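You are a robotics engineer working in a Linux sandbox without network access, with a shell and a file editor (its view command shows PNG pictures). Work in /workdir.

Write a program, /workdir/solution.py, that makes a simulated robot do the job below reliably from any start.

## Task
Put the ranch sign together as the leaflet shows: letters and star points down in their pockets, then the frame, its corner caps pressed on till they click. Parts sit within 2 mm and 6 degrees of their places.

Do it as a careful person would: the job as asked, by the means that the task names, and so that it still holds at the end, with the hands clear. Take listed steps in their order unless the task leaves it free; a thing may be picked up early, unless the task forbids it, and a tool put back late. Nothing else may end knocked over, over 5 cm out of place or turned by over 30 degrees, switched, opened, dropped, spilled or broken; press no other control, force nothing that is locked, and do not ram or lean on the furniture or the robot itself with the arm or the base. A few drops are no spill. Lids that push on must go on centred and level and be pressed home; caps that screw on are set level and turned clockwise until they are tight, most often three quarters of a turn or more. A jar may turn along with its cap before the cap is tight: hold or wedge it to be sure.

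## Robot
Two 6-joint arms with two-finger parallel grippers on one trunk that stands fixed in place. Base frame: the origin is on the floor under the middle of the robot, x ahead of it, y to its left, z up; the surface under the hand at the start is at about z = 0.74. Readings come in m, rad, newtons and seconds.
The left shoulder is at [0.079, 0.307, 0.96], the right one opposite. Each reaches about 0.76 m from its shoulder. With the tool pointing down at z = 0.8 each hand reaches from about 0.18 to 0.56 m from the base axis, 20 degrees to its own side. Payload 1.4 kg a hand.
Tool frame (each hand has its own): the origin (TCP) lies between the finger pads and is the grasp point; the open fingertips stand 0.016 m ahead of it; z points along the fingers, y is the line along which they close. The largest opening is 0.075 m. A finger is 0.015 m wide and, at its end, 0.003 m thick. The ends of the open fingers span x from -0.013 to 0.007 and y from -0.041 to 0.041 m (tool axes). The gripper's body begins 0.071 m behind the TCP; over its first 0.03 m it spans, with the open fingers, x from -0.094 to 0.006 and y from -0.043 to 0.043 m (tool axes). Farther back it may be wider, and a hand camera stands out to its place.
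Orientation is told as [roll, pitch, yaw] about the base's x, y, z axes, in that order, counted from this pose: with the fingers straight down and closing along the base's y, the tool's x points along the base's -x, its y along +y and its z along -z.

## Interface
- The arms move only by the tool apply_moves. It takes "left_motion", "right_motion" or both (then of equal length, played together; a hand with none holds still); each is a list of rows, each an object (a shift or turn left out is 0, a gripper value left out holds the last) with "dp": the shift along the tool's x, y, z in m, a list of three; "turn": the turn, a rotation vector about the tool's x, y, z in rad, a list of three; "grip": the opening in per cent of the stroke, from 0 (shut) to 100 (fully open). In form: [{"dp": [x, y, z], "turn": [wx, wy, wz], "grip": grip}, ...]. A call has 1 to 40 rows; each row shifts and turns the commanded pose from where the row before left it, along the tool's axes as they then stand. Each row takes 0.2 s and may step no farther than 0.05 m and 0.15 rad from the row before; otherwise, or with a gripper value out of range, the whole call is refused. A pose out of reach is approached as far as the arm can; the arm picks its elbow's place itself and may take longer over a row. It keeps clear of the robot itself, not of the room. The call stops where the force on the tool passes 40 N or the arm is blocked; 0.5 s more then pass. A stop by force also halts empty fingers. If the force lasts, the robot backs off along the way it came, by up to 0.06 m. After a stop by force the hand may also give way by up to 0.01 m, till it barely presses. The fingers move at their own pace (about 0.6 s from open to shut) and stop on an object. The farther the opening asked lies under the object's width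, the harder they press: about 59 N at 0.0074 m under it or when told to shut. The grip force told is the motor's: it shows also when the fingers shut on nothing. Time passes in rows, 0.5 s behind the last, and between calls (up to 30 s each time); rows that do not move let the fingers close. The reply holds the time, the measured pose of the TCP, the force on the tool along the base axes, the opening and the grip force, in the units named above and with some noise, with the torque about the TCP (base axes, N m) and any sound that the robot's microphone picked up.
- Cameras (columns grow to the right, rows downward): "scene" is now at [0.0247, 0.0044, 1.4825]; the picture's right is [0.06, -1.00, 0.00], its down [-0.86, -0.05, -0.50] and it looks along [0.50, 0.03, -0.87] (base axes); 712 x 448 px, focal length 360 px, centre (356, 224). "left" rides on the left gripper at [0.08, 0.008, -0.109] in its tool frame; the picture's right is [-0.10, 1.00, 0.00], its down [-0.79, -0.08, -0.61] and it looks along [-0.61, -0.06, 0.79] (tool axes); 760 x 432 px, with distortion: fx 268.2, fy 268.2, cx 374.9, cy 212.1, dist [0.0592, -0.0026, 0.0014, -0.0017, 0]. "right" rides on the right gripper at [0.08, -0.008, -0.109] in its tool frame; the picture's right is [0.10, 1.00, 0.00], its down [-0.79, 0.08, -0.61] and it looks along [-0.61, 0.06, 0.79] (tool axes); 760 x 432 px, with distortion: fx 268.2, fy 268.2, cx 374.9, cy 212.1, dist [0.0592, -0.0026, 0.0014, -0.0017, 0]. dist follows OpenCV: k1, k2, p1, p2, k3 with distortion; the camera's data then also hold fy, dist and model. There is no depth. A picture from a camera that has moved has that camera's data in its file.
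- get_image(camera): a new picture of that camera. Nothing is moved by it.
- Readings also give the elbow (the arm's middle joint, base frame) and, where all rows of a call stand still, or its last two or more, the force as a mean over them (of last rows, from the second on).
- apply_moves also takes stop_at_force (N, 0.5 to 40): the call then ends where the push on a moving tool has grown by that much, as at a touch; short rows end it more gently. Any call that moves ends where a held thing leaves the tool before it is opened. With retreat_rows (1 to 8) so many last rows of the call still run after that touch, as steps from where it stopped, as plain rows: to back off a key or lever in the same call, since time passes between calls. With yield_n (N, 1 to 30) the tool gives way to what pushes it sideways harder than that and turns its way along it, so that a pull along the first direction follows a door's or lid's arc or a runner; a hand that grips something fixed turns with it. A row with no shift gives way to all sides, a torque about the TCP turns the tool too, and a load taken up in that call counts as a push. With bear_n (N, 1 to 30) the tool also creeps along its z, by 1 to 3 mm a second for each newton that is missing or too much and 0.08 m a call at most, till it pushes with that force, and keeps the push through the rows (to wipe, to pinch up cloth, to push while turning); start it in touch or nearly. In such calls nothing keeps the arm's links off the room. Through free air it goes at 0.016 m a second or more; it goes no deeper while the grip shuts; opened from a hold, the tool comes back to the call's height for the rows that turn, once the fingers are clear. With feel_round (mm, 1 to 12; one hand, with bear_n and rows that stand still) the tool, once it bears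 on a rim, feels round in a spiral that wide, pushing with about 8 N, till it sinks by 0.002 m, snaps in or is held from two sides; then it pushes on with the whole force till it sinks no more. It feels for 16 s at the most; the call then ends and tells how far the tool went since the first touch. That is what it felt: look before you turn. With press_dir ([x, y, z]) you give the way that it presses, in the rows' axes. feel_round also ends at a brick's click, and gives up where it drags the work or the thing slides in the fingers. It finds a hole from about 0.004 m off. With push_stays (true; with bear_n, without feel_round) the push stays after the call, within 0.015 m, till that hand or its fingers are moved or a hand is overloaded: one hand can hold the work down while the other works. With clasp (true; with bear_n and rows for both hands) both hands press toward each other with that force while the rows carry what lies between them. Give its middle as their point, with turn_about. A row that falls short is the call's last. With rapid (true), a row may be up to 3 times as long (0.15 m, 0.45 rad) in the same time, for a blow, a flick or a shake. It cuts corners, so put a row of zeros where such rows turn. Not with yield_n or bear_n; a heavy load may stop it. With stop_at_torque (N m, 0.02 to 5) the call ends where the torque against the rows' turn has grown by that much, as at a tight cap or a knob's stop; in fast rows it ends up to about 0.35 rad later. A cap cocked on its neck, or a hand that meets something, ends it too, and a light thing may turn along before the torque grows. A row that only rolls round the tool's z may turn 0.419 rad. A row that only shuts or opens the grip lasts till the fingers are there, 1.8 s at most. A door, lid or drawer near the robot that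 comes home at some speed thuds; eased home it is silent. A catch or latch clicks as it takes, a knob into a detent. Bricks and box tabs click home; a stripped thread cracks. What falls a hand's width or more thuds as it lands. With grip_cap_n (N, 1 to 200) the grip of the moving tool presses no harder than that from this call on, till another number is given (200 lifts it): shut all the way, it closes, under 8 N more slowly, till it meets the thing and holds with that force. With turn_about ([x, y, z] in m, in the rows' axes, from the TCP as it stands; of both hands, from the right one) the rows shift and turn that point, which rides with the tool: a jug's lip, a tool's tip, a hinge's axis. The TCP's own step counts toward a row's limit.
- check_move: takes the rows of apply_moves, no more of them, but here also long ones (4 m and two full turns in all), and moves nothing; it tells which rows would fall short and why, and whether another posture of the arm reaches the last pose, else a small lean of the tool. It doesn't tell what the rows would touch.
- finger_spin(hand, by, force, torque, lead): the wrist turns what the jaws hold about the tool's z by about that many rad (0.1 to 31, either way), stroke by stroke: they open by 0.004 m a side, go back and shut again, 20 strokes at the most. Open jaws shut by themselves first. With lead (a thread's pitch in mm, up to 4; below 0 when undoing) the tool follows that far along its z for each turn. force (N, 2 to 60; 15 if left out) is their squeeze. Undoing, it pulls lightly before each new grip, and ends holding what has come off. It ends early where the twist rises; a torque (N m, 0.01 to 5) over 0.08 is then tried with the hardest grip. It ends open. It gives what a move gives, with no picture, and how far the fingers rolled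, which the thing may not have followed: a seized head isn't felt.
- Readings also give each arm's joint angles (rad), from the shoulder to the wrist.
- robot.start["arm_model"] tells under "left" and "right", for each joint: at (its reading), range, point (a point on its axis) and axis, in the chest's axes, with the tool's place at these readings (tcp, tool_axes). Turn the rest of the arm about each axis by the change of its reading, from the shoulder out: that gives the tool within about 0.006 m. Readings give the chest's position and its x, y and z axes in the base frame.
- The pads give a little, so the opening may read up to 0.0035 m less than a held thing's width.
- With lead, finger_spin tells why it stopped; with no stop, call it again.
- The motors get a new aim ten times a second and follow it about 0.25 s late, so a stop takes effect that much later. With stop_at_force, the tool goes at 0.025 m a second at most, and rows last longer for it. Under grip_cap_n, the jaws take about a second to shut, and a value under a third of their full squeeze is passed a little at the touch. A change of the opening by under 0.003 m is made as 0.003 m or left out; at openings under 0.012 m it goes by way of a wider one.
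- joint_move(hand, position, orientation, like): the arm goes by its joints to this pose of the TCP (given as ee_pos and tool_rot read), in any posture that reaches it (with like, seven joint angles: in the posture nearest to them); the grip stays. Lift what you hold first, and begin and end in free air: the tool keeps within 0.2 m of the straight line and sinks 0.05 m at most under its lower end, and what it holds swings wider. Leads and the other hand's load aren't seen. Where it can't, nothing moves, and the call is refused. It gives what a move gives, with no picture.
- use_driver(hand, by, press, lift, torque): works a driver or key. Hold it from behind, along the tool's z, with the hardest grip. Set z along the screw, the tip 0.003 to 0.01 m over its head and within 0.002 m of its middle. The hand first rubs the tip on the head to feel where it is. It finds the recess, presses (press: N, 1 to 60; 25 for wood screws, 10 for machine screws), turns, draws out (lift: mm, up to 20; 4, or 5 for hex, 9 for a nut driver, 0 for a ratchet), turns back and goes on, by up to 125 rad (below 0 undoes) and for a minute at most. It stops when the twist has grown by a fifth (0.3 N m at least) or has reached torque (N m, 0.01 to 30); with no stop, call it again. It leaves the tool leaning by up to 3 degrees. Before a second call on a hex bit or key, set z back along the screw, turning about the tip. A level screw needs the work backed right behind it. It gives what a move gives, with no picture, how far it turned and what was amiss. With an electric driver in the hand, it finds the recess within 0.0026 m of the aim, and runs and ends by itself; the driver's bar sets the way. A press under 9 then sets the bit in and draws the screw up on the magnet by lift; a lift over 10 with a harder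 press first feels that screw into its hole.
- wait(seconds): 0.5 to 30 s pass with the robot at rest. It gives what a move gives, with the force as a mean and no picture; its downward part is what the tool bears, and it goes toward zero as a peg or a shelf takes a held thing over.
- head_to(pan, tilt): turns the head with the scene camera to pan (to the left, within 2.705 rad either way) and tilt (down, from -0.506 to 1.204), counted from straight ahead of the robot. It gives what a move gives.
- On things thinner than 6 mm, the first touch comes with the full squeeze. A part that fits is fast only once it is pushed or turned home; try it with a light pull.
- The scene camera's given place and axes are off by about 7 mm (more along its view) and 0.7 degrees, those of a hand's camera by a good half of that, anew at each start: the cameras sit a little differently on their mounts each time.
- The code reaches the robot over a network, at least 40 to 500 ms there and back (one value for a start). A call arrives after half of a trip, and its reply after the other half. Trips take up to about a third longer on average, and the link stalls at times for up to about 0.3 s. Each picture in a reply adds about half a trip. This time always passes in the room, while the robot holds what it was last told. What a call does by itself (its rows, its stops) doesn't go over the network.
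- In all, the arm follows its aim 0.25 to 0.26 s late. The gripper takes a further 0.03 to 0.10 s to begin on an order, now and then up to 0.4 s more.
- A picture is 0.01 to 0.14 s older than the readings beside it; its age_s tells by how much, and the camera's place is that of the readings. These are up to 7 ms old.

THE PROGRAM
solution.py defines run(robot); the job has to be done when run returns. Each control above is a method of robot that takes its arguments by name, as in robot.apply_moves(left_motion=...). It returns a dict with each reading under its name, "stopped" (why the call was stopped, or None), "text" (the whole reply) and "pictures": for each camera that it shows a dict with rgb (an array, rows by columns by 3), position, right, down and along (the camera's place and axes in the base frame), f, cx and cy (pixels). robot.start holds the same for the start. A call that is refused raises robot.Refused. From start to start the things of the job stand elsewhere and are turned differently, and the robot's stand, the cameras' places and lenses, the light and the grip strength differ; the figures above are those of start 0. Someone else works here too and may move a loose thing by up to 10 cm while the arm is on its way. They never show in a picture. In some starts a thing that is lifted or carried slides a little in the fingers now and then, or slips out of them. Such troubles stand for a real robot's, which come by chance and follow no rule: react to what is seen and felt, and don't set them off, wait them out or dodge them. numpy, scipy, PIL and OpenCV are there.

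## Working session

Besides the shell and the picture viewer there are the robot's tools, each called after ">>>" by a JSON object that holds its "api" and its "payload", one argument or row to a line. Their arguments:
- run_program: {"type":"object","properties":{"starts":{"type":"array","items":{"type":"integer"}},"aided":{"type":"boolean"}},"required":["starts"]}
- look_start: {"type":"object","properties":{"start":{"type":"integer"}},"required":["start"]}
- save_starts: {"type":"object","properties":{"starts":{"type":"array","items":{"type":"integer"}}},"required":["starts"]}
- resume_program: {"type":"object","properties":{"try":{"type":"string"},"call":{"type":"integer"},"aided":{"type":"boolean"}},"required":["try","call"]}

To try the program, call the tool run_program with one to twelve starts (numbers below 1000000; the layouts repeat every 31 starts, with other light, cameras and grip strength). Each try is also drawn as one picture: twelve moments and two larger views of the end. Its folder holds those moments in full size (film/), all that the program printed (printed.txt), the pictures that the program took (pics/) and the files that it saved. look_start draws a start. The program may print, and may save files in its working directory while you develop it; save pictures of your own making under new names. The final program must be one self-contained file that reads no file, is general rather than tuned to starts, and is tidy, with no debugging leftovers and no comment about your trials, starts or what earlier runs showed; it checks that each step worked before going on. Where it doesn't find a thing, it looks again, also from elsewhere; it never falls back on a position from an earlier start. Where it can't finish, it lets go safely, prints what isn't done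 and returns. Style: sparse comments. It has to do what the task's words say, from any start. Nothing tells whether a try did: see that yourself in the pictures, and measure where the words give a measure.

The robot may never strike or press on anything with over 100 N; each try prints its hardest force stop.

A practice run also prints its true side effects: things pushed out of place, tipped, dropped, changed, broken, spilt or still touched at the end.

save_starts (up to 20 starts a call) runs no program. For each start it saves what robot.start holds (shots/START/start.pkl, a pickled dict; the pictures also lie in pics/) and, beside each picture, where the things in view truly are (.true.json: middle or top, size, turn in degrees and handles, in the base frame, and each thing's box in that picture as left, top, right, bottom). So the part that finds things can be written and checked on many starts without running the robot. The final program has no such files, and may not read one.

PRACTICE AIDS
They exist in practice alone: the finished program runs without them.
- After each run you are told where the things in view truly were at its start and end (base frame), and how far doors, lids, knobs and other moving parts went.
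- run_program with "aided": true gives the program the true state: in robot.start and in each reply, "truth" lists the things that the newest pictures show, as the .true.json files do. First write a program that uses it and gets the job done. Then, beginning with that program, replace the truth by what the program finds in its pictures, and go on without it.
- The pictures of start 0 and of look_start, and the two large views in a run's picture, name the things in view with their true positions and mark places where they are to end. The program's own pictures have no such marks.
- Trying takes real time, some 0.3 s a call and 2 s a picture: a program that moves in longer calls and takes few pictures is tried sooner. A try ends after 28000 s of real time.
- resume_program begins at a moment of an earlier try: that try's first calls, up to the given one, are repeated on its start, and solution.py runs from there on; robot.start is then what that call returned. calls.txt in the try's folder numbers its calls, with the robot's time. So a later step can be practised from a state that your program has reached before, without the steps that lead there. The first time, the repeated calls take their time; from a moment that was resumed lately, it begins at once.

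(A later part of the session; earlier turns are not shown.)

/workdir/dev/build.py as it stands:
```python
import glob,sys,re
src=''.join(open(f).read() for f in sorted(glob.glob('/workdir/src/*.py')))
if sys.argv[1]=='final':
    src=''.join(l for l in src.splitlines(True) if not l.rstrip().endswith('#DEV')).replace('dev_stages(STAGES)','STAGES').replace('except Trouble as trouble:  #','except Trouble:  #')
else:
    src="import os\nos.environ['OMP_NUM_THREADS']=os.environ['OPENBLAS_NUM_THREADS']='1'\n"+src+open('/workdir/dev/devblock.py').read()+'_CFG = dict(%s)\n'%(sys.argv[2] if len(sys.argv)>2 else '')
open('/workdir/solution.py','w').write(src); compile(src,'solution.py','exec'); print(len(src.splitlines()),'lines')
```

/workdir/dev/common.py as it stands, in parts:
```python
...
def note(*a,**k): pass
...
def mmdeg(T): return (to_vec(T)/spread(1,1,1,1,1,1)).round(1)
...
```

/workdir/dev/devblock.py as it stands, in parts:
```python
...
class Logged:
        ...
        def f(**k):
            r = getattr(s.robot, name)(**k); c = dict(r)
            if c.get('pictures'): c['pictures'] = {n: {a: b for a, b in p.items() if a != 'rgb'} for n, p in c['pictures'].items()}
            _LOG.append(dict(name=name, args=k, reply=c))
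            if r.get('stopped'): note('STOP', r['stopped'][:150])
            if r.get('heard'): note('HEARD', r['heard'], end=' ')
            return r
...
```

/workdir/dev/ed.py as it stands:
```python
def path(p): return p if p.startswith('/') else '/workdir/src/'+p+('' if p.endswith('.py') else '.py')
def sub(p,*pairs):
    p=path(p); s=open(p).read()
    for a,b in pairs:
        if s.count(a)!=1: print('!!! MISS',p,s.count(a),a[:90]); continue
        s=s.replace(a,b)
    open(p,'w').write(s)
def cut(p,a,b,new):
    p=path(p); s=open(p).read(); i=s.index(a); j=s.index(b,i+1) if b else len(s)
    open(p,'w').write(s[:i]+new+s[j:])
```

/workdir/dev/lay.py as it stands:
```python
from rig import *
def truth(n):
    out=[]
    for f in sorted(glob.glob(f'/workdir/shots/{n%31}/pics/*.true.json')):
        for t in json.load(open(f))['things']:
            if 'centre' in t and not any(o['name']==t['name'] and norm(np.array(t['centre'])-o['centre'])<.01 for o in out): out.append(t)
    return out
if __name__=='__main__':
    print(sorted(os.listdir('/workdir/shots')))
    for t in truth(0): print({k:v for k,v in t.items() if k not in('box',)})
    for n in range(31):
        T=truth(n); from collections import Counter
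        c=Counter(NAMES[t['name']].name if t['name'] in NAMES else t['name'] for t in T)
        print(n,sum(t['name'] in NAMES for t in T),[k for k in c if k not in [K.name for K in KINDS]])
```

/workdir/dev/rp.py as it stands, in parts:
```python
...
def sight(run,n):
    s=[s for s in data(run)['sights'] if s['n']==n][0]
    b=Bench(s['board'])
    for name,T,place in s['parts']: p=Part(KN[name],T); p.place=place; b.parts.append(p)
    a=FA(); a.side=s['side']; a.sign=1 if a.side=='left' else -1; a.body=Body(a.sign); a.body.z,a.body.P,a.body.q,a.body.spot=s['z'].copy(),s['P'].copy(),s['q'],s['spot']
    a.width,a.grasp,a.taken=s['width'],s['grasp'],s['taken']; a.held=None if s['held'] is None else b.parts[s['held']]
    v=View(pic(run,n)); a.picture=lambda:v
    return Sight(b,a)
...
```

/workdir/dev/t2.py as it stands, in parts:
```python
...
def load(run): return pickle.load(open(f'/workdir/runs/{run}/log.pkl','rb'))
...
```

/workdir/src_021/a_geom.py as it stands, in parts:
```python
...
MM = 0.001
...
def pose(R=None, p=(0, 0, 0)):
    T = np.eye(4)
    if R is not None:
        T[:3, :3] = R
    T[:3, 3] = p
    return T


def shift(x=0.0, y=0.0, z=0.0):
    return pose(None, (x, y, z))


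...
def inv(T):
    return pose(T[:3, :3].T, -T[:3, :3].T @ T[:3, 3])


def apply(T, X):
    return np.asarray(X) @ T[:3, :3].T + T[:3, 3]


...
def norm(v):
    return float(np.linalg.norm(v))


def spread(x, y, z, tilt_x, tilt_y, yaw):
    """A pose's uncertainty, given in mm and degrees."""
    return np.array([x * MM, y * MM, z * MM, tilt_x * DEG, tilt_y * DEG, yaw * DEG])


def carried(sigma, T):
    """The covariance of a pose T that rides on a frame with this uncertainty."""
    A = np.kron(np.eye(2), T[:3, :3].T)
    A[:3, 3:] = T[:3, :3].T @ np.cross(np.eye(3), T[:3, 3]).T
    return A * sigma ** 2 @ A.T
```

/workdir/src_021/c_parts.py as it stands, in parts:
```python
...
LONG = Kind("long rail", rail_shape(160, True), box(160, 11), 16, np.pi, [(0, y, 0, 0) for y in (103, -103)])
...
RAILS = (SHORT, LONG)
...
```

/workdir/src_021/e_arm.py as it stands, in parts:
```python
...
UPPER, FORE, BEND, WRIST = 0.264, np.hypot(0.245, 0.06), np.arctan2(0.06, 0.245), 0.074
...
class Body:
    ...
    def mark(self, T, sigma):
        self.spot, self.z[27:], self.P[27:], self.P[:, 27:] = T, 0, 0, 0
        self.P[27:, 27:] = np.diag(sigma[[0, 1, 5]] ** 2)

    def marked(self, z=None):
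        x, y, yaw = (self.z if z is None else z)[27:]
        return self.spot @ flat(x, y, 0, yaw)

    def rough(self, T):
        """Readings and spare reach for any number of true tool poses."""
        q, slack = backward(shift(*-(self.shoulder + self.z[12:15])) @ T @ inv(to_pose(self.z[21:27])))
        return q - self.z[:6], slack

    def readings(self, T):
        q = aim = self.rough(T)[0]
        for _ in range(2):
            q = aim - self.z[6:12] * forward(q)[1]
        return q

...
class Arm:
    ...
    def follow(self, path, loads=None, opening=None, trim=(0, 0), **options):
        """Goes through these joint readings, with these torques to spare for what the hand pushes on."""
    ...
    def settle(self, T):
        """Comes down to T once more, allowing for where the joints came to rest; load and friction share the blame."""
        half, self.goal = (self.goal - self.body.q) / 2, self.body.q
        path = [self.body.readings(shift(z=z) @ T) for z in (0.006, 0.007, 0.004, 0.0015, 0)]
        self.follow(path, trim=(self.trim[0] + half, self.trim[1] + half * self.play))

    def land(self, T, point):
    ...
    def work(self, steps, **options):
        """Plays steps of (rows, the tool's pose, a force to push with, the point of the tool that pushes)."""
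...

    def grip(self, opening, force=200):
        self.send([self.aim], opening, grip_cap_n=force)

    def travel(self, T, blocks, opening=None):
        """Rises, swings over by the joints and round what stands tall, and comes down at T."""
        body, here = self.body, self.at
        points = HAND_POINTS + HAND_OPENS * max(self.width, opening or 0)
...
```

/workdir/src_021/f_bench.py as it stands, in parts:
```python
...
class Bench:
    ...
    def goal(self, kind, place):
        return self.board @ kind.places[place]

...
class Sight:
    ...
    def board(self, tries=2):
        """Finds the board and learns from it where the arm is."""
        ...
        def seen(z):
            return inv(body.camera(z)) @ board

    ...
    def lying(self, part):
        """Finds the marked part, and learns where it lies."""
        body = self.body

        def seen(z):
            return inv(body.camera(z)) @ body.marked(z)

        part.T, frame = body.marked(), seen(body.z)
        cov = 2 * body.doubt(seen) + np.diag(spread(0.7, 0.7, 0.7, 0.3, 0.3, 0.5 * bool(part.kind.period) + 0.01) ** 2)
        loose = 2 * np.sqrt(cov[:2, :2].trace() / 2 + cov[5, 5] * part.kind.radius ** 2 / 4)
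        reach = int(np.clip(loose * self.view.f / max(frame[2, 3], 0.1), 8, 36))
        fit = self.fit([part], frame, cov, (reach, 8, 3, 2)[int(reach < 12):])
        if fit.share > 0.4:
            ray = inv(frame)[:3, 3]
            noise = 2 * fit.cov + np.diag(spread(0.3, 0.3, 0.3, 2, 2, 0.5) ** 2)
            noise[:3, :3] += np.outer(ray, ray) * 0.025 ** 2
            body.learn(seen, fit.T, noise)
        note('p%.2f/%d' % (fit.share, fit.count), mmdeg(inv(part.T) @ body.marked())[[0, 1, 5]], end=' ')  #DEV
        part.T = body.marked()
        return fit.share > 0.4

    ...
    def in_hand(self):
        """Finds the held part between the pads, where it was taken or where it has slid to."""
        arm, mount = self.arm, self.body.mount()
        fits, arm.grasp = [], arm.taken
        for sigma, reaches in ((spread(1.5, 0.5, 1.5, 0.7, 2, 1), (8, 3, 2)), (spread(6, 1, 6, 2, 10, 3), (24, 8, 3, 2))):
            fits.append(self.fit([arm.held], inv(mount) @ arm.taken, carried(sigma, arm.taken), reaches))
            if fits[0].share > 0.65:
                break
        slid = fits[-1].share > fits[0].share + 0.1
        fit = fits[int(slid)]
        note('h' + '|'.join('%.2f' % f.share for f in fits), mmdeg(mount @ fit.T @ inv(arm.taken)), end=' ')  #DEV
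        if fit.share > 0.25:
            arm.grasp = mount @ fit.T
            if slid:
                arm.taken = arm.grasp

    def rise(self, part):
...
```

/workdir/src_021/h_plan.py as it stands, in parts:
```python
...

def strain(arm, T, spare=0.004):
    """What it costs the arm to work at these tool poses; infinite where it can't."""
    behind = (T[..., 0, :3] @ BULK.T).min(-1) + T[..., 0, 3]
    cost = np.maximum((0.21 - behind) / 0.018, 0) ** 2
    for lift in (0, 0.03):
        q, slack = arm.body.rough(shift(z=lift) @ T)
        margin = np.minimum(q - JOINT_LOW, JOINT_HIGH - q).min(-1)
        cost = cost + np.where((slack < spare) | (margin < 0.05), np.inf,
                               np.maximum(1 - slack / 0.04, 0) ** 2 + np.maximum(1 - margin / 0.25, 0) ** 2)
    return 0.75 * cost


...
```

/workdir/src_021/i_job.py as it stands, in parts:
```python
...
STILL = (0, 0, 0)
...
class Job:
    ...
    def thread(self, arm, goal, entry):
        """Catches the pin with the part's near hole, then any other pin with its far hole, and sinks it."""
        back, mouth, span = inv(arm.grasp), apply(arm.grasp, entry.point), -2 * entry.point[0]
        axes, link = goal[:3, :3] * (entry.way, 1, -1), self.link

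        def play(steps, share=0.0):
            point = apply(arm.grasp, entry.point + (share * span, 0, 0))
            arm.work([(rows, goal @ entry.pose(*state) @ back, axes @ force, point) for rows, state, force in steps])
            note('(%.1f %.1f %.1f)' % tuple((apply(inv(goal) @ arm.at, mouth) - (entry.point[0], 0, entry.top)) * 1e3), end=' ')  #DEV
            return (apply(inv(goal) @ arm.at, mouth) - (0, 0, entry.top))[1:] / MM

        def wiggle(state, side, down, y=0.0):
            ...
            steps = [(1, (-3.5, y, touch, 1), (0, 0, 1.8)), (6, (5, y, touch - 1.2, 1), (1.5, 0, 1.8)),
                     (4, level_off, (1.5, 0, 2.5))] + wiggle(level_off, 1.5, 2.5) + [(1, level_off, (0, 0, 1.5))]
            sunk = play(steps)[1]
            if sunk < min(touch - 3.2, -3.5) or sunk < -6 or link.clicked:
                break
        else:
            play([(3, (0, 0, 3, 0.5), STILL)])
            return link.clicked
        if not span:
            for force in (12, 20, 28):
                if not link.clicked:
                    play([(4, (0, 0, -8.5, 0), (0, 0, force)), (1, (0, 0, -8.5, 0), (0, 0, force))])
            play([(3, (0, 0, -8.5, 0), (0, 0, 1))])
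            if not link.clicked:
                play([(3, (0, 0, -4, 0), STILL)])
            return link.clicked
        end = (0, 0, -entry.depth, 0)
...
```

View /workdir/view/a.png

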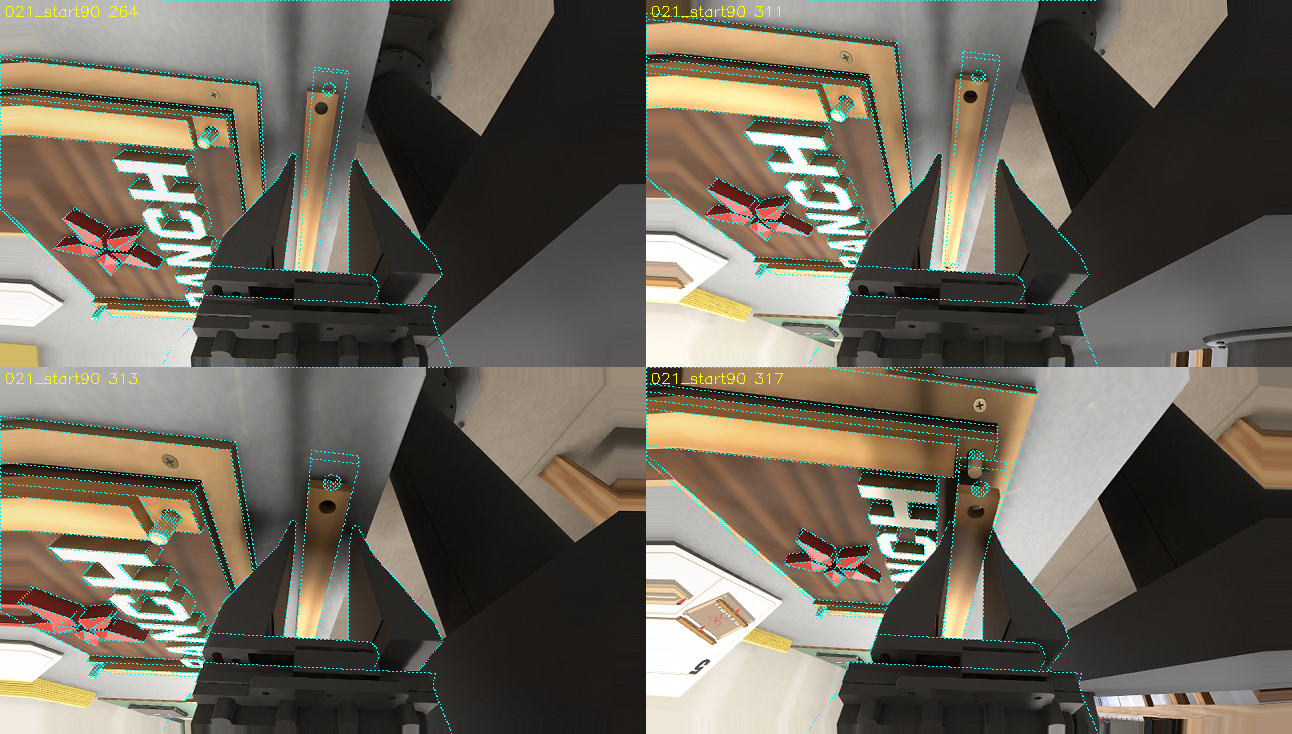

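```bash
cd /workdir/dev; grep -h "try.*(.*(.*(.*(.*(.*(.*(" ../runs/021_start{62,64,69,74,81}/out.txt | sed 's/b0[^h]*h/h/' | cut -c1-380; echo; grep -h -A1 " cap " ../runs/021_start{62,64,69}/out.txt | grep try | sed 's/b0[^h]*h/h/' | cut -c1-250
```

```text
  try 1 #378 h0.60|0.70 [-3.2 -0.5 -1. 0.2 1.2 -0.4] (2.9 0.7 1.0) (-1.1 0.6 -4.0) (-1.0 0.2 -6.2) (-1.5 -0.1 -7.5) (-1.7 -1.7 -9.3) (0.8 0.2 -4.4) (1.2 0.8 -2.4) FAIL
  try 0 #386 h0.61|0.59 [ 0.9 0.3 -1.8 -0.7 -1.1 -0.1] (1.4 6.8 0.6) (7.7 1.0 -0.8) (1.9 5.4 -0.4) (9.8 4.0 -1.6) (2.8 2.4 -2.1) (16.5 -4.1 -4.5) (10.4 4.4 1.4) FAIL
  try 0 #396 h0.67 [ 0.2 0.3 -1.9 -0.4 2.4 0.2] (0.9 4.2 1.4) (9.4 1.9 -0.1) (2.4 4.8 -0.2) (12.1 3.1 -0.9) (3.6 1.6 -0.4) (11.5 -1.2 -1.5) (8.2 3.7 0.6) FAIL
  try 0 #406 h0.62|0.63 [-0.5 0.3 -2.2 -0.6 3.6 0.1] (-0.2 3.9 -0.4) (9.1 1.6 -1.0) (3.3 3.8 0.3) (8.0 4.3 -0.6) (2.3 1.5 0.5) (9.3 -0.0 -0.5) (7.9 2.5 1.9) FAIL
  try 0 #460 h0.63|0.56 [ 1.1 0.1 -1.6 0. -0.1 -0.1] (-7.0 3.7 -0.5) (-3.4 4.3 -0.3) (-9.0 5.3 -0.5) (-3.8 6.8 -0.2) (-9.1 1.5 -0.3) (-0.2 -0.5 -12.0) (-2.6 0.3 -12.2) (-3.2 0.6 -16.2) end [-3.1 1.4 0.7 -0.7 -0.1 0.3] HOME
  try 0 #268 h0.55|0.60 [-0.5 -0.2 0.7 0.2 0.4 0.1] (-5.8 3.3 -2.9) (0.5 2.7 -3.6) (-7.2 2.1 -3.2) (1.4 5.8 -3.1) (-6.1 -0.6 -3.2) (1.2 -0.7 -17.2) (-2.0 0.4 -14.5) (-0.2 1.4 -18.0) end [-0.2 1.6 -0.5 -0.2 -0.4 0.1] HOME
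  try 0 #288 h0.64|0.65 [-1.5 -0. 0.5 -0.1 -0.6 -0.1] (-7.8 0.4 -1.1) (-5.0 0.4 -2.0) (-6.1 3.2 -1.8) (-3.1 2.7 -2.0) (-6.7 -1.7 -2.3) (-3.8 -1.7 -2.1) (-3.2 0.7 1.2) FAIL
  try 0 #298 h0.64|0.53 [-1.7 -0. 0.1 -0.1 0.8 -0.1] (-6.2 1.0 -1.4) (-4.4 0.6 -2.1) (-6.3 3.5 -2.2) (-4.3 3.1 -2.0) (-6.7 -1.4 -2.2) (-3.8 -1.4 -2.2) (-3.5 1.5 1.3) FAIL
  try 0 #308 h0.69 [-1.9 -0. -0.2 -0. 2.2 0. ] (-6.3 0.8 -1.5) (-4.0 0.5 -2.1) (-5.8 3.1 -2.1) (-4.1 2.9 -2.0) (-6.8 -1.1 -2.1) (-0.5 0.3 -2.5) (-0.7 4.7 1.9) FAIL
  try 0 #334 h0.61|0.61 [-2. -0.1 0.8 -0.2 -0.9 -0.2] (-6.9 1.3 -0.7) (-0.7 1.3 -2.3) (-7.0 2.5 -2.4) (2.9 5.3 -3.2) (-6.8 -1.6 -3.2) (1.4 -0.0 -12.3) (-0.9 1.4 -10.5) (-0.7 1.5 -15.7) end [-0.7 2.9 1.4 -0. -0.2 0.5] HOME
  try 0 #447 h0.73 [ 0.3 -0.3 0.1 0.1 -0.1 0. ] (-4.2 2.2 -1.4) (-1.0 2.8 -1.4) (-5.6 4.9 -1.7) (-1.6 5.3 -1.3) (-4.3 0.7 -1.4) (2.0 0.5 -7.7) HEARD snap (-0.3 0.6 -10.7) (-0.1 1.4 -9.1) HOME

  try 1 #405 h0.73 [-0.4 0.3 -0.7 -0.2 0. -0.1] (5.3 -1.6 -0.8) (-0.3 1.0 -7.3) HEARD snap (2.8 1.3 -9.7) (1.6 2.3 -7.9) HOME
  try 0 #419 h0.69 [-1.3 0. 1.2 -0.1 -0.1 0.1] (-1.2 -0.0 0.3) (1.4 0.9 -6.8) HEARD snap (-1.5 -1.0 -11.2) (1.9 0.5 -7.0) HOME
  try 1 #445 h0.72 [ 1.2 -0. -1.6 0.1 1.1 0. ] (-0.6 3.6 1.6) (-2.4 -2.0 -6.6) HEARD snap (0.7 -1.0 -9.9) (-0.5 -1.4 -6.3) HOME
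  try 1 #354 h0.73 [ 1.3 0.1 -1.4 -0.2 1. 0. ] (3.6 -0.6 0.3) (-1.9 -0.5 -6.4) HEARD snap (0.9 -0.6 -8.1) (-0.0 -0.0 -7.2) HOME
  try 1 #368 h0.79 [-0.7 -0.1 0.5 0. -0.4 -0.1] (3.3 -2.9 -0.2) (-2.4 -0.9 -7.8) HEARD snap (1.2 -1.6 -10.4) (0.0 -0.4 -8.1) HOME
  try 0 #382 h0.82 [ 0.5 -0.3 -0.2 0.1 -1.2 -0. ] (-1.3 -1.2 -0.6) (-0.4 -1.3 -4.7) HEARD snap (-2.5 -1.6 -7.9) (-0.7 -0.4 -5.7) HOME
  try 1 #409 h0.62|0.66 [ 0.1 -0.6 -0.9 0.2 0.2 0. ] (6.1 -0.1 -2.4) (-0.1 -0.5 -10.4) HEARD snap (3.1 -0.9 -12.3) (1.9 0.9 -10.7) HOME
  try 1 #536 h0.81 [-0.4 0.1 0.8 -0.2 0.3 -0.1] (2.5 -0.7 -1.8) (-1.8 -0.1 -8.1) HEARD snap (1.0 -0.7 -11.0) (0.2 0.6 -8.1) HOME
  try 0 #562 h0.77 [ 0. -0.2 -0.2 -0. 0.1 0.1] (-3.9 -1.1 0.5) (1.4 -0.9 -6.2) HEARD snap (-0.4 -1.0 -9.0) (-1.0 -0.5 -7.6) HOME
  try 0 #579 h0.77 [-1.6 -0.1 1.9 -0.1 0.3 0.2] (-1.6 0.8 -1.2) (2.9 -0.2 -7.4) HEARD snap (-1.0 0.6 -12.8) (2.2 -0.6 -6.5) HOME
  try 0 #606 h0.70 [ 0.1 -0. -0.2 -0. -1.1 0.1] (-2.7 1.3 -0.1) (0.6 -1.3 -7.0) HEARD snap (-1.7 -1.3 -11.2) (-0.1 -1.5 -7.4) HOME
```

```bash
cd /workdir/dev; cat > e1.py <<'E'
from ed import *
sub('e_arm',
('''        return q - self.z[:6], slack
''','''        q = q - self.z[:6]
        return q, np.minimum(slack, (UPPER + FORE) * (1 - np.cos((q[..., 2] - BEND) / 2)))
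'''),
('''        half, self.goal = (self.goal - self.body.q) / 2, self.body.q
        path = [self.body.readings(shift(z=z) @ T) for z in (0.006, 0.007, 0.004, 0.0015, 0)]
        self.follow(path, trim=(self.trim[0] + half, self.trim[1] + half * self.play))
''','''        miss, self.goal = 0.7 * (self.goal - self.body.q), self.body.q
        friction = np.clip(miss / 2, -0.006, 0.006)
        path = [self.body.readings(shift(z=z) @ T) for z in (0.006, 0.007, 0.004, 0.0015, 0)]
        self.follow(path, trim=(self.trim[0] + miss - friction, self.trim[1] + friction * self.play))
'''),
('''    def grip(self, opening, force=200):
''','''    def grip(self, opening, force=200):
        """Works the jaws, with the lead taken off the joints so that they don't creep."""
        if self.play.any():
            self.goal, self.play = self.body.q, np.zeros(6)
            self.follow([self.goal], trim=(self.trim[0], 0))
'''))
sub('h_plan',
('def strain(arm, T, spare=0.004):','def strain(arm, T, spare=0.007):'),
('''        cost = cost + np.where((slack < spare) | (margin < 0.05), np.inf,
                               np.maximum(1 - slack / 0.04, 0) ** 2 + np.maximum(1 - margin / 0.25, 0) ** 2)
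''','''        stretch = np.maximum(1 - slack / 0.04, 0) ** 2 + 5 * np.maximum(1 - slack / 0.02, 0) ** 2
        cost = cost + np.where((slack < spare) | (margin < 0.05), np.inf, stretch + np.maximum(1 - margin / 0.25, 0) ** 2)
'''))
sub('f_bench',
('''        part.T, frame = body.marked(), seen(body.z)
        cov''','''        frame, fits = seen(body.z), []
        cov'''),
('''        fit = self.fit([part], frame, cov, (reach, 8, 3, 2)[int(reach < 12):])
        if fit.share > 0.4:
''','''        for k in (0, -1, 1, -2, 2) if part.kind in RAILS else (0,):
            slide = shift(k * np.sqrt(cov[0, 0]))
            part.T = body.marked() @ slide
            fits.append(self.fit([part], frame @ slide, cov, (reach, 8, 3, 2)[int(reach < 12):]))
        fit, part.T = max(fits, key=lambda fit: fit.share * fit.count), body.marked()
        if fit.share > 0.4:
'''),
('''        fits, arm.grasp = [], arm.taken
        for sigma, reaches in ((spread(1.5, 0.5, 1.5, 0.7, 2, 1), (8, 3, 2)), (spread(6, 1, 6, 2, 10, 3), (24, 8, 3, 2))):
            fits.append(self.fit([arm.held], inv(mount) @ arm.taken, carried(sigma, arm.taken), reaches))
            if fits[0].share > 0.65:
                break
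        slid = fits[-1].share > fits[0].share + 0.1
        fit = fits[int(slid)]
        note('h' + '|'.join('%.2f' % f.share for f in fits), mmdeg(mount @ fit.T @ inv(arm.taken)), end=' ')  #DEV
        if fit.share > 0.25:
            arm.grasp = mount @ fit.T
            if slid:
                arm.taken = arm.grasp
''','''
        def attempt(slide, sigma, *reaches):
            arm.grasp = arm.taken @ shift(slide)
            return self.fit([arm.held], inv(mount) @ arm.grasp, carried(sigma, arm.grasp), (*reaches, 8, 3, 2))

        fit, slid = attempt(0, spread(1.5, 0.5, 1.5, 0.7, 2, 1)), False
        note('h%.2f' % fit.share, end='')  #DEV
        if fit.share < 0.65:
            slides = (0, -0.01, 0.01) if arm.held.kind in RAILS else (0,)
            other = max((attempt(x, spread(6, 1, 6, 2, 10, 3), 24) for x in slides), key=lambda fit: fit.share)
            note('|%.2f' % other.share, end='')  #DEV
            if other.share > max(fit.share + 0.1, 0.25):
                fit, slid = other, True
        note('', mmdeg(mount @ fit.T @ inv(arm.taken)), end=' ')  #DEV
        arm.grasp = mount @ fit.T if fit.share > 0.25 else arm.taken
        if slid:
            arm.taken = arm.grasp
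'''))
cut('i_job','        axes, link = goal','        if not span:','''        axes, link, bias = goal[:3, :3] * (entry.way, 1, -1), self.link, np.zeros(3)

        def play(steps, share=0.0):
            """Tells where the hole's mouth has got to, counted from the pin's top as the entry counts."""
            point, aim = apply(arm.grasp, entry.point + (share * span, 0, 0)), shift(*axes @ bias * MM) @ goal
            arm.work([(rows, aim @ entry.pose(*state) @ back, axes @ force, point) for rows, state, force in steps])
            at = (apply(inv(goal) @ arm.at, mouth) - (entry.point[0], 0, entry.top)) * (entry.way, 1, 1) / MM
            note('(%.1f %.1f %.1f)' % tuple(at), end=' ')  #DEV
            return at

        def wiggle(state, side, down, y=0.0):
            return [(1, state, (side * np.cos(a), side * np.sin(a) + y, down)) for a in np.arange(1, 9) * np.pi / 4]

        for y in (0, 2.2, -2.2):
            for again in range(3):
                *spot, touch = play([(3, (-3.5, y, 4, 1), STILL)] * bool(y or again) + [(5, (-3.5, y, -2.5, 1), STILL)])
                miss = np.subtract(spot, (-3.5, y))
                bias[:2] = np.clip(bias[:2] - 0.6 * miss, -7, 7)
                if -3 < miss[0] < 2.5 and abs(miss[1]) < 2:
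                    break
            note('S', end='')  #DEV
            steps, beyond = [(1, (-3.5, y, touch, 1), (0, 0, 1.8))], (5, y, touch - 1.2, 1)
            for push in (1.5, 3.5, 5.5):
                if play(steps + [(6 if steps else 3, beyond, (push, 0, 1.8))])[0] > -1.5:
                    break
                steps = []
            level_off = (1.5, y, min(touch, 0) - 6, 0.4 * bool(span))
            sunk = play([(4, level_off, (1.5, 0, 2.5))] + wiggle(level_off, 1.5, 2.5) + [(1, level_off, (0, 0, 1.5))])[2]
            if sunk < min(touch - 3.2, -3.5) or sunk < -6 or link.clicked:
                break
        else:
            play([(3, (0, 0, 3, 0.5), STILL)])
            return link.clicked
''')
E
python e1.py; cat common.py | head -20; ls *.pkl
python - <<'E'
from rp import *
for n in (317,270,281,224):
    S=sight('021_start90',n); S.board(); g=S.arm.taken; S.in_hand(); print(n,(inv(g)@S.arm.grasp)[:3,3])
for n in (264,311,218):
    S=sight('021_start90',n); S.board(1); p=[p for p in S.bench.parts if p.kind is LONG and p.place is None]; p=min(p,key=lambda p:norm((p.T-S.arm.at)[:2,3])); S.body.mark(p.T,spread(5,5,0,0,0,.8)); T=p.T; S.lying(p); print(n,(inv(T)@p.T)[:3,3])
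E
```

```text
import os
os.environ['OMP_NUM_THREADS']=os.environ['OPENBLAS_NUM_THREADS']='1'
import glob,pickle,time,json,sys
def note(*a,**k): pass
def keep_sight(s): pass
def keep_rest(*a): pass
def mmdeg(T): return (to_vec(T)/spread(1,1,1,1,1,1)).round(1)
for _f in sorted(glob.glob('/workdir/src/*.py')): exec(compile(open(_f).read(),_f,'exec'))
np.set_printoptions(suppress=True,precision=4,linewidth=200)
def save(n,im): cv2.imwrite('/workdir/view/'+n+'.png',np.ascontiguousarray(np.clip(im,0,255).astype('u1')[...,::-1]) if im.ndim==3 else im)
def pics(run):
    L=pickle.load(open(f'/workdir/runs/{run}/log.pkl','rb')); out={}
    for i,l in enumerate(L):
        if l['name']=='get_image':
            c=l['args']['camera']; p=dict(l['reply']['pictures'][c]); p.update(cam=c,tag=l.get('tag'),state=l['state'],cmd=l.get('cmd')); out[i]=p
    return out
def overlay(v,items,scale=2,roi=None,col=(0,255,255)):
    ids,_,_=v.paint(items)
    x0,y0,x1,y1=roi or (0,0,v.w,v.h)
    U,V=np.meshgrid((np.arange(int((x1-x0)*scale))+.5)/scale-.5+x0,(np.arange(int((y1-y0)*scale))+.5)/scale-.5+y0)
bfit.pkl
bposes.pkl
gfit.pkl
j1.pkl
layouts.pkl
surveys.pkl
t5.pkl
317 [ 0.0139 -0.0002 -0.001 ]
270 [ 0.0139 -0.0007 -0.0004]
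281 [0.0145 0.0004 0.0103]
224 [-0.0003  0.0007  0.0008]
264 [ 0.0124 -0.004   0.    ]
311 [ 0.0137 -0.0037  0.    ]
218 [0.0003 0.0035 0.    ]
```

```bash
cd /workdir/dev; (python p1.py surveys.pkl "range(0,16)" > /tmp/p1a.txt 2>&1 &) ; python p1.py surveys.pkl "range(16,31)" > /tmp/p1b.txt 2>&1; sleep 20; cat /tmp/p1a.txt /tmp/p1b.txt | cut -c1-330
```

```text
0 25 3s  R:R0L0 A:R10L0 N:R28 C:L0 H:R10 st:R20L0 st:L20 st:R0L0 st:R41L10 ~st r0.657 r40/26 st:R41L20 sh:L0 sh:L10 lo:L0 lo:L10b5 ca:L41(8) ca:R0 ca:R35 ca:R0L-15
4 19 2s  R:R20 A:R0 N:R0 C:R41R0 H:R-15 st:R0 st:R20 st:R-30L0 st:R20 st:R20 sh:L-15 sh:L0 lo:L-15 lo:L-15 ca:R0 ca:R0 ca:R-15
11 25 3s  R:R0L0 A:R28L0 N:R28 C:L0 H:R10 st:L0 st:R0L20 st:R28L20 st:R0L10 ~st r0.741 r66/10 ~st r0.692 r51/18 st:R46L20 sh:L0 sh:L10 lo:L10 lo:L20b5 ca:R0 ca:L-15 ca:R35 ca:R0L-15
12 18 1s  R:R20 A:R0 N:R0 C:R0 H:R-15 st:R10 st:L20 st:R-30L10 st:R10 st:R20 sh:R0 sh:L0 lo:L-15 lo:L0 ca:R0 ca:R35 ca:R0
2 22 4s  R:R28 A:R10 N:R10 C:R0 H:R0 st:L0 st:R-15L10 st:R-30L20 st:R0L20 ~st r0.712 r51/10 ~st r0.664 r40/19 ~st r0.615 r29/32 st:R35 sh:L-15 sh:L10 lo:L0 lo:L10 ca:R0 ca:R0 ca:R28 ca:R0L0
6 22 3s  N:R10 C:R0 H:R0 ~R r0.710 r59/18 ~R r0.660 r47/38 R:R35 ~A r0.663 r40/19 A:R46R10 st:R28 st:R28 st:R28 st:R0L28 st:R28 sh:L0 sh:L0R0 lo:L0 lo:L35b5 ca:R35 ca:R0 ca:R41 ca:R0L20
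7 27 5s  R:R20L0 A:R20L0 N:L10 C:L10 ~H r0.646 r40/22 H:R35 st:R35L28 st:R0L28 st:R0L28 st:R0L35 ~st r0.728 r66/30 ~st r0.679 r51/28 st:R41(9)L46 sh:L10 sh:L20 lo:L0 ~lo r0.699 l51/22 ~lo r0.654 l40/33 ~lo r0.610 l40/27 lo:L20(8)b17 ca:R0 ca:R0L0 ca:R41 ca:R28L35
3 22 3s  R:R20 A:R0 N:R0 C:R20 H:R0 st:R0 st:R20 st:R0 st:R20R20 ~st r0.658 r40/33 ~st r0.610 r29/46 st:R46(7)R20 sh:L-15 sh:L0R0 lo:L0 lo:L10b3 ca:R0 ca:R0 ca:R20 ca:R0L0
13 19 1s  R:R-30 A:R0 N:R0 C:R0R0 H:R0 st:R-30 st:R20 st:R0 st:R20 st:R20L10 sh:L0 sh:L0 lo:L0 lo:L0 ca:R0 ca:R0 ca:R20
17 24 3s  R:R0L0 A:L28 N:L10 C:L0 H:R28 st:L10 st:L10 st:R0L10 st:R0L10 ~st r0.734 r66/16 ~st r0.712 r51/12 ~st r0.667 r40/23 st:R41L10 sh:L0 sh:L10 lo:L0 lo:L0b5 ca:R35 ca:R35L0 ca:R0L20 ca:R41
19 22 5s  R:R35 A:L0 N:R41R10 C:R0 H:R0 st:R28 st:R28 st:R41L28 ~st r0.739 r66/18 ~st r0.693 r47/19 ~st r0.645 r40/46 ~st r0.596 r29/55 st:R41R28 sh:L0 sh:L20R0 lo:L0 lo:L20b13 ca:R0 ca:R28 ca:R28 ~ca r0.689 r47/21 ca:R41L28
26 23 2s  R:R20L-15 A:R28 N:R28 C:L0 H:R10 st:L0 st:L20 st:R0L10 st:R0L20 ~st r0.699 r59/41 st:R46L20 sh:L0 sh:L10 lo:L0 lo:L10b5 ca:R0 ca:L28 ca:R46 ca:R46L-15
18 23 3s  R:R0L0 A:L10 N:R35 C:L0 ~H r0.686 r56/23 ~H r0.637 r40/28 H:R35 st:R20L0 st:L10 st:R0L0 st:R0L10 st:R0L10 sh:L0 sh:L0 lo:L0 lo:L10b3 ca:R35 ca:L-15 ca:L28 ~ca r0.713 r56/23 ca:R46
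29 24 2s  N:R28 C:R20 H:R10 ~R r0.700 r56/22 R:R46(7)L0 st:R10L0 st:L20 st:R28L20 st:R10L20 st:R20L20 sh:L0 sh:L10 lo:L0 lo:L20b5 ca:R0 ca:R35 ca:R0L0 ca:R0L20
24 21 2s  R:R10 A:R0 N:R0 C:R-30 H:R-15 st:R-15 st:R10 st:R10 st:R20L10 st:R0R10 sh:L-15 sh:L10b-5 lo:L-15 lo:L0 ca:R20 ca:R0 ca:R20 ca:R28L0
28 19 1s  A:R0 N:R35 C:R0 H:R0 st:R28 st:R20 st:R35 st:R0 st:R20R20 sh:L0 sh:L28 lo:L0 lo:L0b3 ca:R0 ca:R0 ca:R-15 ca:R28L0
```

```bash
cd /workdir/dev; cat lay.py; python - <<'E'
import pickle
for f in ('surveys.pkl','layouts.pkl'):
    S=pickle.load(open(f,'rb')); print(f,type(S),len(S),list(S)[:40] if isinstance(S,dict) else '')
E
ls ../shots | tr '\n' ' '; ls *.py | tr '\n' ' '
```

```text
from rig import *
def truth(n):
    out=[]
    for f in sorted(glob.glob(f'/workdir/shots/{n%31}/pics/*.true.json')):
        for t in json.load(open(f))['things']:
            if 'centre' in t and not any(o['name']==t['name'] and norm(np.array(t['centre'])-o['centre'])<.01 for o in out): out.append(t)
    return out
if __name__=='__main__':
    print(sorted(os.listdir('/workdir/shots')))
    for t in truth(0): print({k:v for k,v in t.items() if k not in('box',)})
    for n in range(31):
        T=truth(n); from collections import Counter
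        c=Counter(NAMES[t['name']].name if t['name'] in NAMES else t['name'] for t in T)
        print(n,sum(t['name'] in NAMES for t in T),[k for k in c if k not in [K.name for K in KINDS]])
surveys.pkl <class 'dict'> 20 ['006_start0', '006_start4', '007_start11', '007_start12', '007_start17', '007_start19', '007_start2', '007_start26', '007_start6', '007_start7', '008_start18', '008_start29', '009_start3', '010_start24', '010_start28', '010_start4', '012_start13', '012_start24', '012_start3', '012_start4']
layouts.pkl <class 'dict'> 31 [0, 1, 2, 3, 4, 5, 6, 7, 8, 9, 10, 11, 12, 13, 14, 15, 16, 17, 18, 19, 20, 21, 22, 23, 24, 25, 26, 27, 28, 29, 30]
0 1 10 11 12 13 14 15 16 17 18 19 2 20 21 22 23 24 25 26 27 28 29 3 30 4 5 6 7 8 9 ba.py base0.py build.py c1.py c2.py c3.py common.py devblock.py e1.py e2.py e3.py ed.py exp010.py f1.py f2.py f3.py f4.py f5.py f6.py g1.py g2.py geo0.py j1.py j2.py j3.py j4.py j5.py j6.py k1.py lay.py lay2.py m1.py m2.py m3.py m4.py m5.py n1.py p1.py p2.py q1.py q10.py q11.py q12.py q2.py q3.py q4.py q5.py q6.py q7.py q8.py q9.py rig.py rp.py s1.py s2.py s3.py s4.py s5.py s6.py sm.py sv.py t1.py t2.py t9.py tab.py tab2.py v1.py v2.py v3.py vis0.py x1.py x2.py x3.py x4.py xb.py 
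```

```bash
cd /workdir/dev; python build.py dev
```

```text
2217 lines
```

>>> {"api": "run_program", "payload": {
  "starts": [32,36,39,40,41,45],
  "aided": true
}}

```text
start 32: the program ran to its end; ended at 841 s after 426 calls; force stops 0; side effects: none; picture: runs/026_start32/film.png
truly, at the start (base frame, m): wooden r letter middle [0.412, -0.51, 0.749], turned -162.0 degrees; wooden a letter middle [0.252, -0.188, 0.749], turned -28.0 degrees; wooden n letter middle [0.299, -0.279, 0.749], turned -97.0 degrees; wooden c letter middle [0.279, -0.112, 0.749], turned -11.0 degrees; wooden h letter middle [0.426, -0.194, 0.749], turned -131.0 degrees; star point middle [0.304, -0.395, 0.751], turned 111.0 degrees; star point middle [0.521, -0.281, 0.751], turned -176.0 degrees; star point middle [0.681, -0.317, 0.751], turned 112.0 degrees; star point middle [0.346, -0.202, 0.751], turned 107.0 degrees; star point middle [0.345, -0.151, 0.751], turned 99.0 degrees; short frame rail middle [0.409, 0.273, 0.748], turned -174.0 degrees; long frame rail middle [0.422, 0.388, 0.748], turned -178.0 degrees; short frame rail middle [0.414, 0.324, 0.748], turned -1.0 degrees; long frame rail middle [0.409, 0.498, 0.748], turned 14.0 degrees; corner cap middle [0.42, -0.32, 0.748], turned -99.0 degrees; corner cap middle [0.48, -0.287, 0.748], turned 171.0 degrees
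truly, at the end (base frame, m): wooden r letter middle [0.382, 0.152, 0.762], turned -90.0 degrees; wooden a letter middle [0.382, 0.101, 0.762], turned -90.0 degrees; wooden n letter middle [0.382, 0.049, 0.762], turned -90.0 degrees; wooden c letter middle [0.382, -0.002, 0.762], turned -89.0 degrees; wooden h letter middle [0.381, -0.053, 0.762], turned -90.0 degrees; star point middle [0.442, 0.067, 0.764], turned 54.0 degrees; star point middle [0.442, 0.032, 0.764], turned 125.0 degrees; star point middle [0.475, 0.076, 0.764], turned -18.0 degrees; star point middle [0.474, 0.022, 0.764], turned -162.0 degrees; star point middle [0.495, 0.049, 0.764], turned -90.0 degrees; short frame rail middle [0.436, 0.198, 0.766], turned 180.0 degrees; long frame rail middle [0.332, 0.05, 0.766], turned 90.0 degrees; short frame rail middle [0.435, -0.1, 0.766], turned 0.0 degrees; long frame rail middle [0.539, 0.049, 0.766], turned -90.0 degrees; corner cap middle [0.539, 0.198, 0.783], turned 151.0 degrees; corner cap middle [0.333, 0.198, 0.783], turned -130.0 degrees

start 36: the program ran to its end; ended at 863 s after 440 calls; force stops 0; side effects: none; picture: runs/026_start36/film.png
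truly, at the start (base frame, m): wooden r letter middle [0.386, -0.212, 0.749], turned -158.0 degrees; wooden a letter middle [0.476, -0.068, 0.749], turned -81.0 degrees; wooden n letter middle [0.35, -0.11, 0.749], turned -165.0 degrees; wooden c letter middle [0.306, -0.027, 0.749], turned 82.0 degrees; wooden h letter middle [0.383, -0.343, 0.749], turned -90.0 degrees; star point middle [0.447, -0.188, 0.751], turned -20.0 degrees; star point middle [0.526, -0.2, 0.751], turned 61.0 degrees; star point middle [0.485, -0.395, 0.751], turned -66.0 degrees; star point middle [0.306, -0.265, 0.751], turned 103.0 degrees; star point middle [0.552, -0.082, 0.751], turned 154.0 degrees; short frame rail middle [0.409, 0.371, 0.748], turned 168.0 degrees; long frame rail middle [0.59, 0.517, 0.748], turned 2.0 degrees; short frame rail middle [0.496, 0.464, 0.748], turned 1.0 degrees; long frame rail middle [0.642, 0.625, 0.748], turned -2.0 degrees; corner cap middle [0.602, -0.195, 0.748], turned 109.0 degrees; corner cap middle [0.784, -0.182, 0.748], turned 14.0 degrees
truly, at the end (base frame, m): wooden r letter middle [0.43, 0.252, 0.762], turned -90.0 degrees; wooden a letter middle [0.43, 0.201, 0.762], turned -90.0 degrees; wooden n letter middle [0.43, 0.15, 0.762], turned -90.0 degrees; wooden c letter middle [0.43, 0.099, 0.762], turned -91.0 degrees; wooden h letter middle [0.43, 0.048, 0.762], turned -90.0 degrees; star point middle [0.523, 0.123, 0.764], turned -161.0 degrees; star point middle [0.543, 0.15, 0.764], turned -90.0 degrees; star point middle [0.49, 0.167, 0.764], turned 54.0 degrees; star point middle [0.523, 0.178, 0.764], turned -18.0 degrees; star point middle [0.491, 0.133, 0.764], turned 126.0 degrees; short frame rail middle [0.484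, 0.299, 0.766], turned 180.0 degrees; long frame rail middle [0.381, 0.151, 0.766], turned -90.0 degrees; short frame rail middle [0.484, 0.001, 0.766], turned 0.0 degrees; long frame rail middle [0.654, 0.194, 0.748], turned -83.0 degrees; corner cap middle [0.602, -0.195, 0.748], turned 109.0 degrees; corner cap middle [0.784, -0.182, 0.748], turned 14.0 degrees
Not done. Still to be placed: long rail x1, cap x4

start 39: the program ran to its end; ended at 777 s after 391 calls; force stops 0; side effects: none; picture: runs/026_start39/film.png
truly, at the start (base frame, m): wooden r letter middle [0.387, -0.248, 0.749], turned 2.0 degrees; wooden a letter middle [0.306, -0.286, 0.749], turned 100.0 degrees; wooden n letter middle [0.515, -0.445, 0.749], turned -68.0 degrees; wooden c letter middle [0.659, -0.28, 0.749], turned 110.0 degrees; wooden h letter middle [0.338, -0.473, 0.749], turned 93.0 degrees; star point middle [0.293, -0.219, 0.751], turned -120.0 degrees; star point middle [0.261, -0.023, 0.751], turned 14.0 degrees; star point middle [0.602, 0.006, 0.751], turned 60.0 degrees; star point middle [0.362, -0.359, 0.751], turned -124.0 degrees; star point middle [0.445, -0.299, 0.751], turned -167.0 degrees; short frame rail middle [0.379, 0.226, 0.748], turned -3.0 degrees; long frame rail middle [0.45, 0.36, 0.748], turned -1.0 degrees; short frame rail middle [0.406, 0.312, 0.748], turned 1.0 degrees; long frame rail middle [0.46, 0.485, 0.748], turned 174.0 degrees; corner cap middle [0.584, -0.326, 0.748], turned -117.0 degrees; corner cap middle [0.591, -0.12, 0.748], turned -128.0 degrees
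truly, at the end (base frame, m): wooden r letter middle [0.381, 0.102, 0.762], turned -90.0 degrees; wooden a letter middle [0.382, 0.051, 0.762], turned -90.0 degrees; wooden n letter middle [0.381, 0.0, 0.762], turned -90.0 degrees; wooden c letter middle [0.381, -0.051, 0.762], turned -90.0 degrees; wooden h letter middle [0.381, -0.102, 0.762], turned 90.0 degrees; star point middle [0.474, -0.028, 0.764], turned -162.0 degrees; star point middle [0.494, 0.0, 0.764], turned -90.0 degrees; star point middle [0.475, 0.028, 0.764], turned -18.0 degrees; star point middle [0.442, 0.017, 0.764], turned 54.0 degrees; star point middle [0.442, -0.017, 0.764], turned 126.0 degrees; short frame rail middle [0.436, 0.149, 0.766], turned 0.0 degrees; long frame rail middle [0.332, 0.0, 0.766], turned -90.0 degrees; short frame rail middle [0.435, -0.149, 0.766], turned 0.0 degrees; long frame rail middle [0.539, -0.001, 0.766], turned 90.0 degrees; corner cap middle [0.538, -0.149, 0.783], turned 53.0 degrees; corner cap middle [0.333, 0.149, 0.783], turned -90.0 degrees

start 40: the program ran to its end; ended at 912 s after 451 calls; force stops 0; side effects: none; picture: runs/026_start40/film.png
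truly, at the start (base frame, m): wooden r letter middle [0.477, -0.28, 0.749], turned 31.0 degrees; wooden a letter middle [0.416, -0.452, 0.749], turned 27.0 degrees; wooden n letter middle [0.246, -0.128, 0.749], turned -171.0 degrees; wooden c letter middle [0.527, -0.142, 0.749], turned 40.0 degrees; wooden h letter middle [0.345, -0.221, 0.749], turned 66.0 degrees; star point middle [0.365, -0.15, 0.751], turned -156.0 degrees; star point middle [0.573, -0.216, 0.751], turned 54.0 degrees; star point middle [0.444, -0.139, 0.751], turned 111.0 degrees; star point middle [0.379, -0.346, 0.751], turned 109.0 degrees; star point middle [0.704, -0.334, 0.751], turned -63.0 degrees; short frame rail middle [0.42, 0.31, 0.748], turned -2.0 degrees; long frame rail middle [0.465, 0.484, 0.748], turned -10.0 degrees; short frame rail middle [0.482, 0.617, 0.748], turned 12.0 degrees; long frame rail middle [0.494, 0.385, 0.748], turned -10.0 degrees; corner cap middle [0.489, -0.394, 0.748], turned -6.0 degrees; corner cap middle [0.439, -0.377, 0.748], turned -143.0 degrees
truly, at the end (base frame, m): wooden r letter middle [0.38, 0.201, 0.762], turned -90.0 degrees; wooden a letter middle [0.38, 0.15, 0.762], turned -90.0 degrees; wooden n letter middle [0.38, 0.1, 0.762], turned -90.0 degrees; wooden c letter middle [0.38, 0.048, 0.762], turned -90.0 degrees; wooden h letter middle [0.38, -0.003, 0.762], turned 90.0 degrees; star point middle [0.473, 0.072, 0.764], turned -162.0 degrees; star point middle [0.493, 0.099, 0.764], turned -90.0 degrees; star point middle [0.441, 0.082, 0.764], turned 126.0 degrees; star point middle [0.473, 0.126, 0.764], turned -18.0 degrees; star point middle [0.441, 0.116, 0.764], turned 54.0 degrees; short frame rail middle [0.434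, 0.248, 0.766], turned 0.0 degrees; long frame rail middle [0.537, 0.1, 0.766], turned -90.0 degrees; short frame rail middle [0.434, -0.05, 0.766], turned 0.0 degrees; long frame rail middle [0.331, 0.099, 0.766], turned -90.0 degrees; corner cap middle [0.537, 0.248, 0.783], turned -19.0 degrees; corner cap middle [0.331, 0.248, 0.783], turned -84.0 degrees

start 41: the program ran to its end; ended at 838 s after 433 calls; force stops 0; side effects: none; picture: runs/026_start41/film.png
truly, at the start (base frame, m): wooden r letter middle [0.274, -0.115, 0.749], turned -7.0 degrees; wooden a letter middle [0.661, -0.189, 0.749], turned 94.0 degrees; wooden n letter middle [0.506, -0.258, 0.749], turned 66.0 degrees; wooden c letter middle [0.278, -0.217, 0.749], turned -28.0 degrees; wooden h letter middle [0.381, -0.184, 0.749], turned 154.0 degrees; star point middle [0.422, -0.347, 0.751], turned -2.0 degrees; star point middle [0.358, -0.281, 0.751], turned 29.0 degrees; star point middle [0.507, -0.323, 0.751], turned 104.0 degrees; star point middle [0.593, -0.121, 0.751], turned 142.0 degrees; star point middle [0.477, -0.125, 0.751], turned -142.0 degrees; short frame rail middle [0.419, 0.346, 0.748], turned 3.0 degrees; long frame rail middle [0.472, 0.442, 0.748], turned 0.0 degrees; short frame rail middle [0.465, 0.404, 0.748], turned -1.0 degrees; long frame rail middle [0.413, 0.51, 0.748], turned 176.0 degrees; corner cap middle [0.308, -0.286, 0.748], turned 71.0 degrees; corner cap middle [0.447, -0.249, 0.748], turned 79.0 degrees
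truly, at the end (base frame, m): wooden r letter middle [0.381, 0.202, 0.762], turned -89.0 degrees; wooden a letter middle [0.382, 0.151, 0.762], turned -90.0 degrees; wooden n letter middle [0.381, 0.1, 0.762], turned 90.0 degrees; wooden c letter middle [0.382, 0.049, 0.762], turned -90.0 degrees; wooden h letter middle [0.381, -0.002, 0.762], turned 90.0 degrees; star point middle [0.442, 0.117, 0.764], turned 54.0 degrees; star point middle [0.442, 0.083, 0.764], turned 126.0 degrees; star point middle [0.475, 0.128, 0.764], turned -18.0 degrees; star point middle [0.474, 0.073, 0.764], turned -162.0 degrees; star point middle [0.494, 0.1, 0.764], turned -89.0 degrees; short frame rail middle [0.435, 0.249, 0.766], turned 0.0 degrees; long frame rail middle [0.332, 0.1, 0.766], turned -90.0 degrees; short frame rail middle [0.436, -0.049, 0.766], turned 0.0 degrees; long frame rail middle [0.539, 0.1, 0.766], turned 90.0 degrees; corner cap middle [0.332, 0.249, 0.783], turned -179.0 degrees; corner cap middle [0.539, -0.048, 0.783], turned 109.0 degrees

start 45: the program ran to its end; ended at 918 s after 445 calls; force stops 0; side effects: none; picture: runs/026_start45/film.png
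truly, at the start (base frame, m): wooden r letter middle [0.352, -0.394, 0.749], turned 78.0 degrees; wooden a letter middle [0.473, -0.35, 0.749], turned 127.0 degrees; wooden n letter middle [0.525, -0.46, 0.749], turned -158.0 degrees; wooden c letter middle [0.308, -0.194, 0.749], turned -146.0 degrees; wooden h letter middle [0.259, -0.365, 0.749], turned 50.0 degrees; star point middle [0.619, -0.381, 0.751], turned 128.0 degrees; star point middle [0.652, -0.265, 0.751], turned 5.0 degrees; star point middle [0.498, -0.272, 0.751], turned -24.0 degrees; star point middle [0.249, -0.073, 0.751], turned 162.0 degrees; star point middle [0.356, -0.297, 0.751], turned -57.0 degrees; short frame rail middle [0.425, 0.274, 0.748], turned -8.0 degrees; long frame rail middle [0.439, 0.391, 0.748], turned 0.0 degrees; short frame rail middle [0.44, 0.338, 0.748], turned -4.0 degrees; long frame rail middle [0.436, 0.542, 0.748], turned -4.0 degrees; corner cap middle [0.438, -0.219, 0.748], turned -18.0 degrees; corner cap middle [0.564, -0.208, 0.748], turned 106.0 degrees
truly, at the end (base frame, m): wooden r letter middle [0.381, 0.151, 0.762], turned -90.0 degrees; wooden a letter middle [0.381, 0.1, 0.762], turned -90.0 degrees; wooden n letter middle [0.382, 0.049, 0.762], turned -90.0 degrees; wooden c letter middle [0.382, -0.001, 0.762], turned -90.0 degrees; wooden h letter middle [0.382, -0.052, 0.762], turned 90.0 degrees; star point middle [0.474, 0.077, 0.764], turned -18.0 degrees; star point middle [0.442, 0.067, 0.764], turned 54.0 degrees; star point middle [0.474, 0.022, 0.764], turned -162.0 degrees; star point middle [0.442, 0.033, 0.764], turned 126.0 degrees; star point middle [0.494, 0.05, 0.764], turned -90.0 degrees; short frame rail middle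 [0.435, 0.199, 0.766], turned 0.0 degrees; long frame rail middle [0.332, 0.049, 0.766], turned -90.0 degrees; short frame rail middle [0.436, -0.1, 0.766], turned 0.0 degrees; long frame rail middle [0.539, 0.05, 0.766], turned -90.0 degrees; corner cap middle [0.333, -0.1, 0.783], turned -91.0 degrees; corner cap middle [0.539, -0.099, 0.783], turned -103.0 degrees
```

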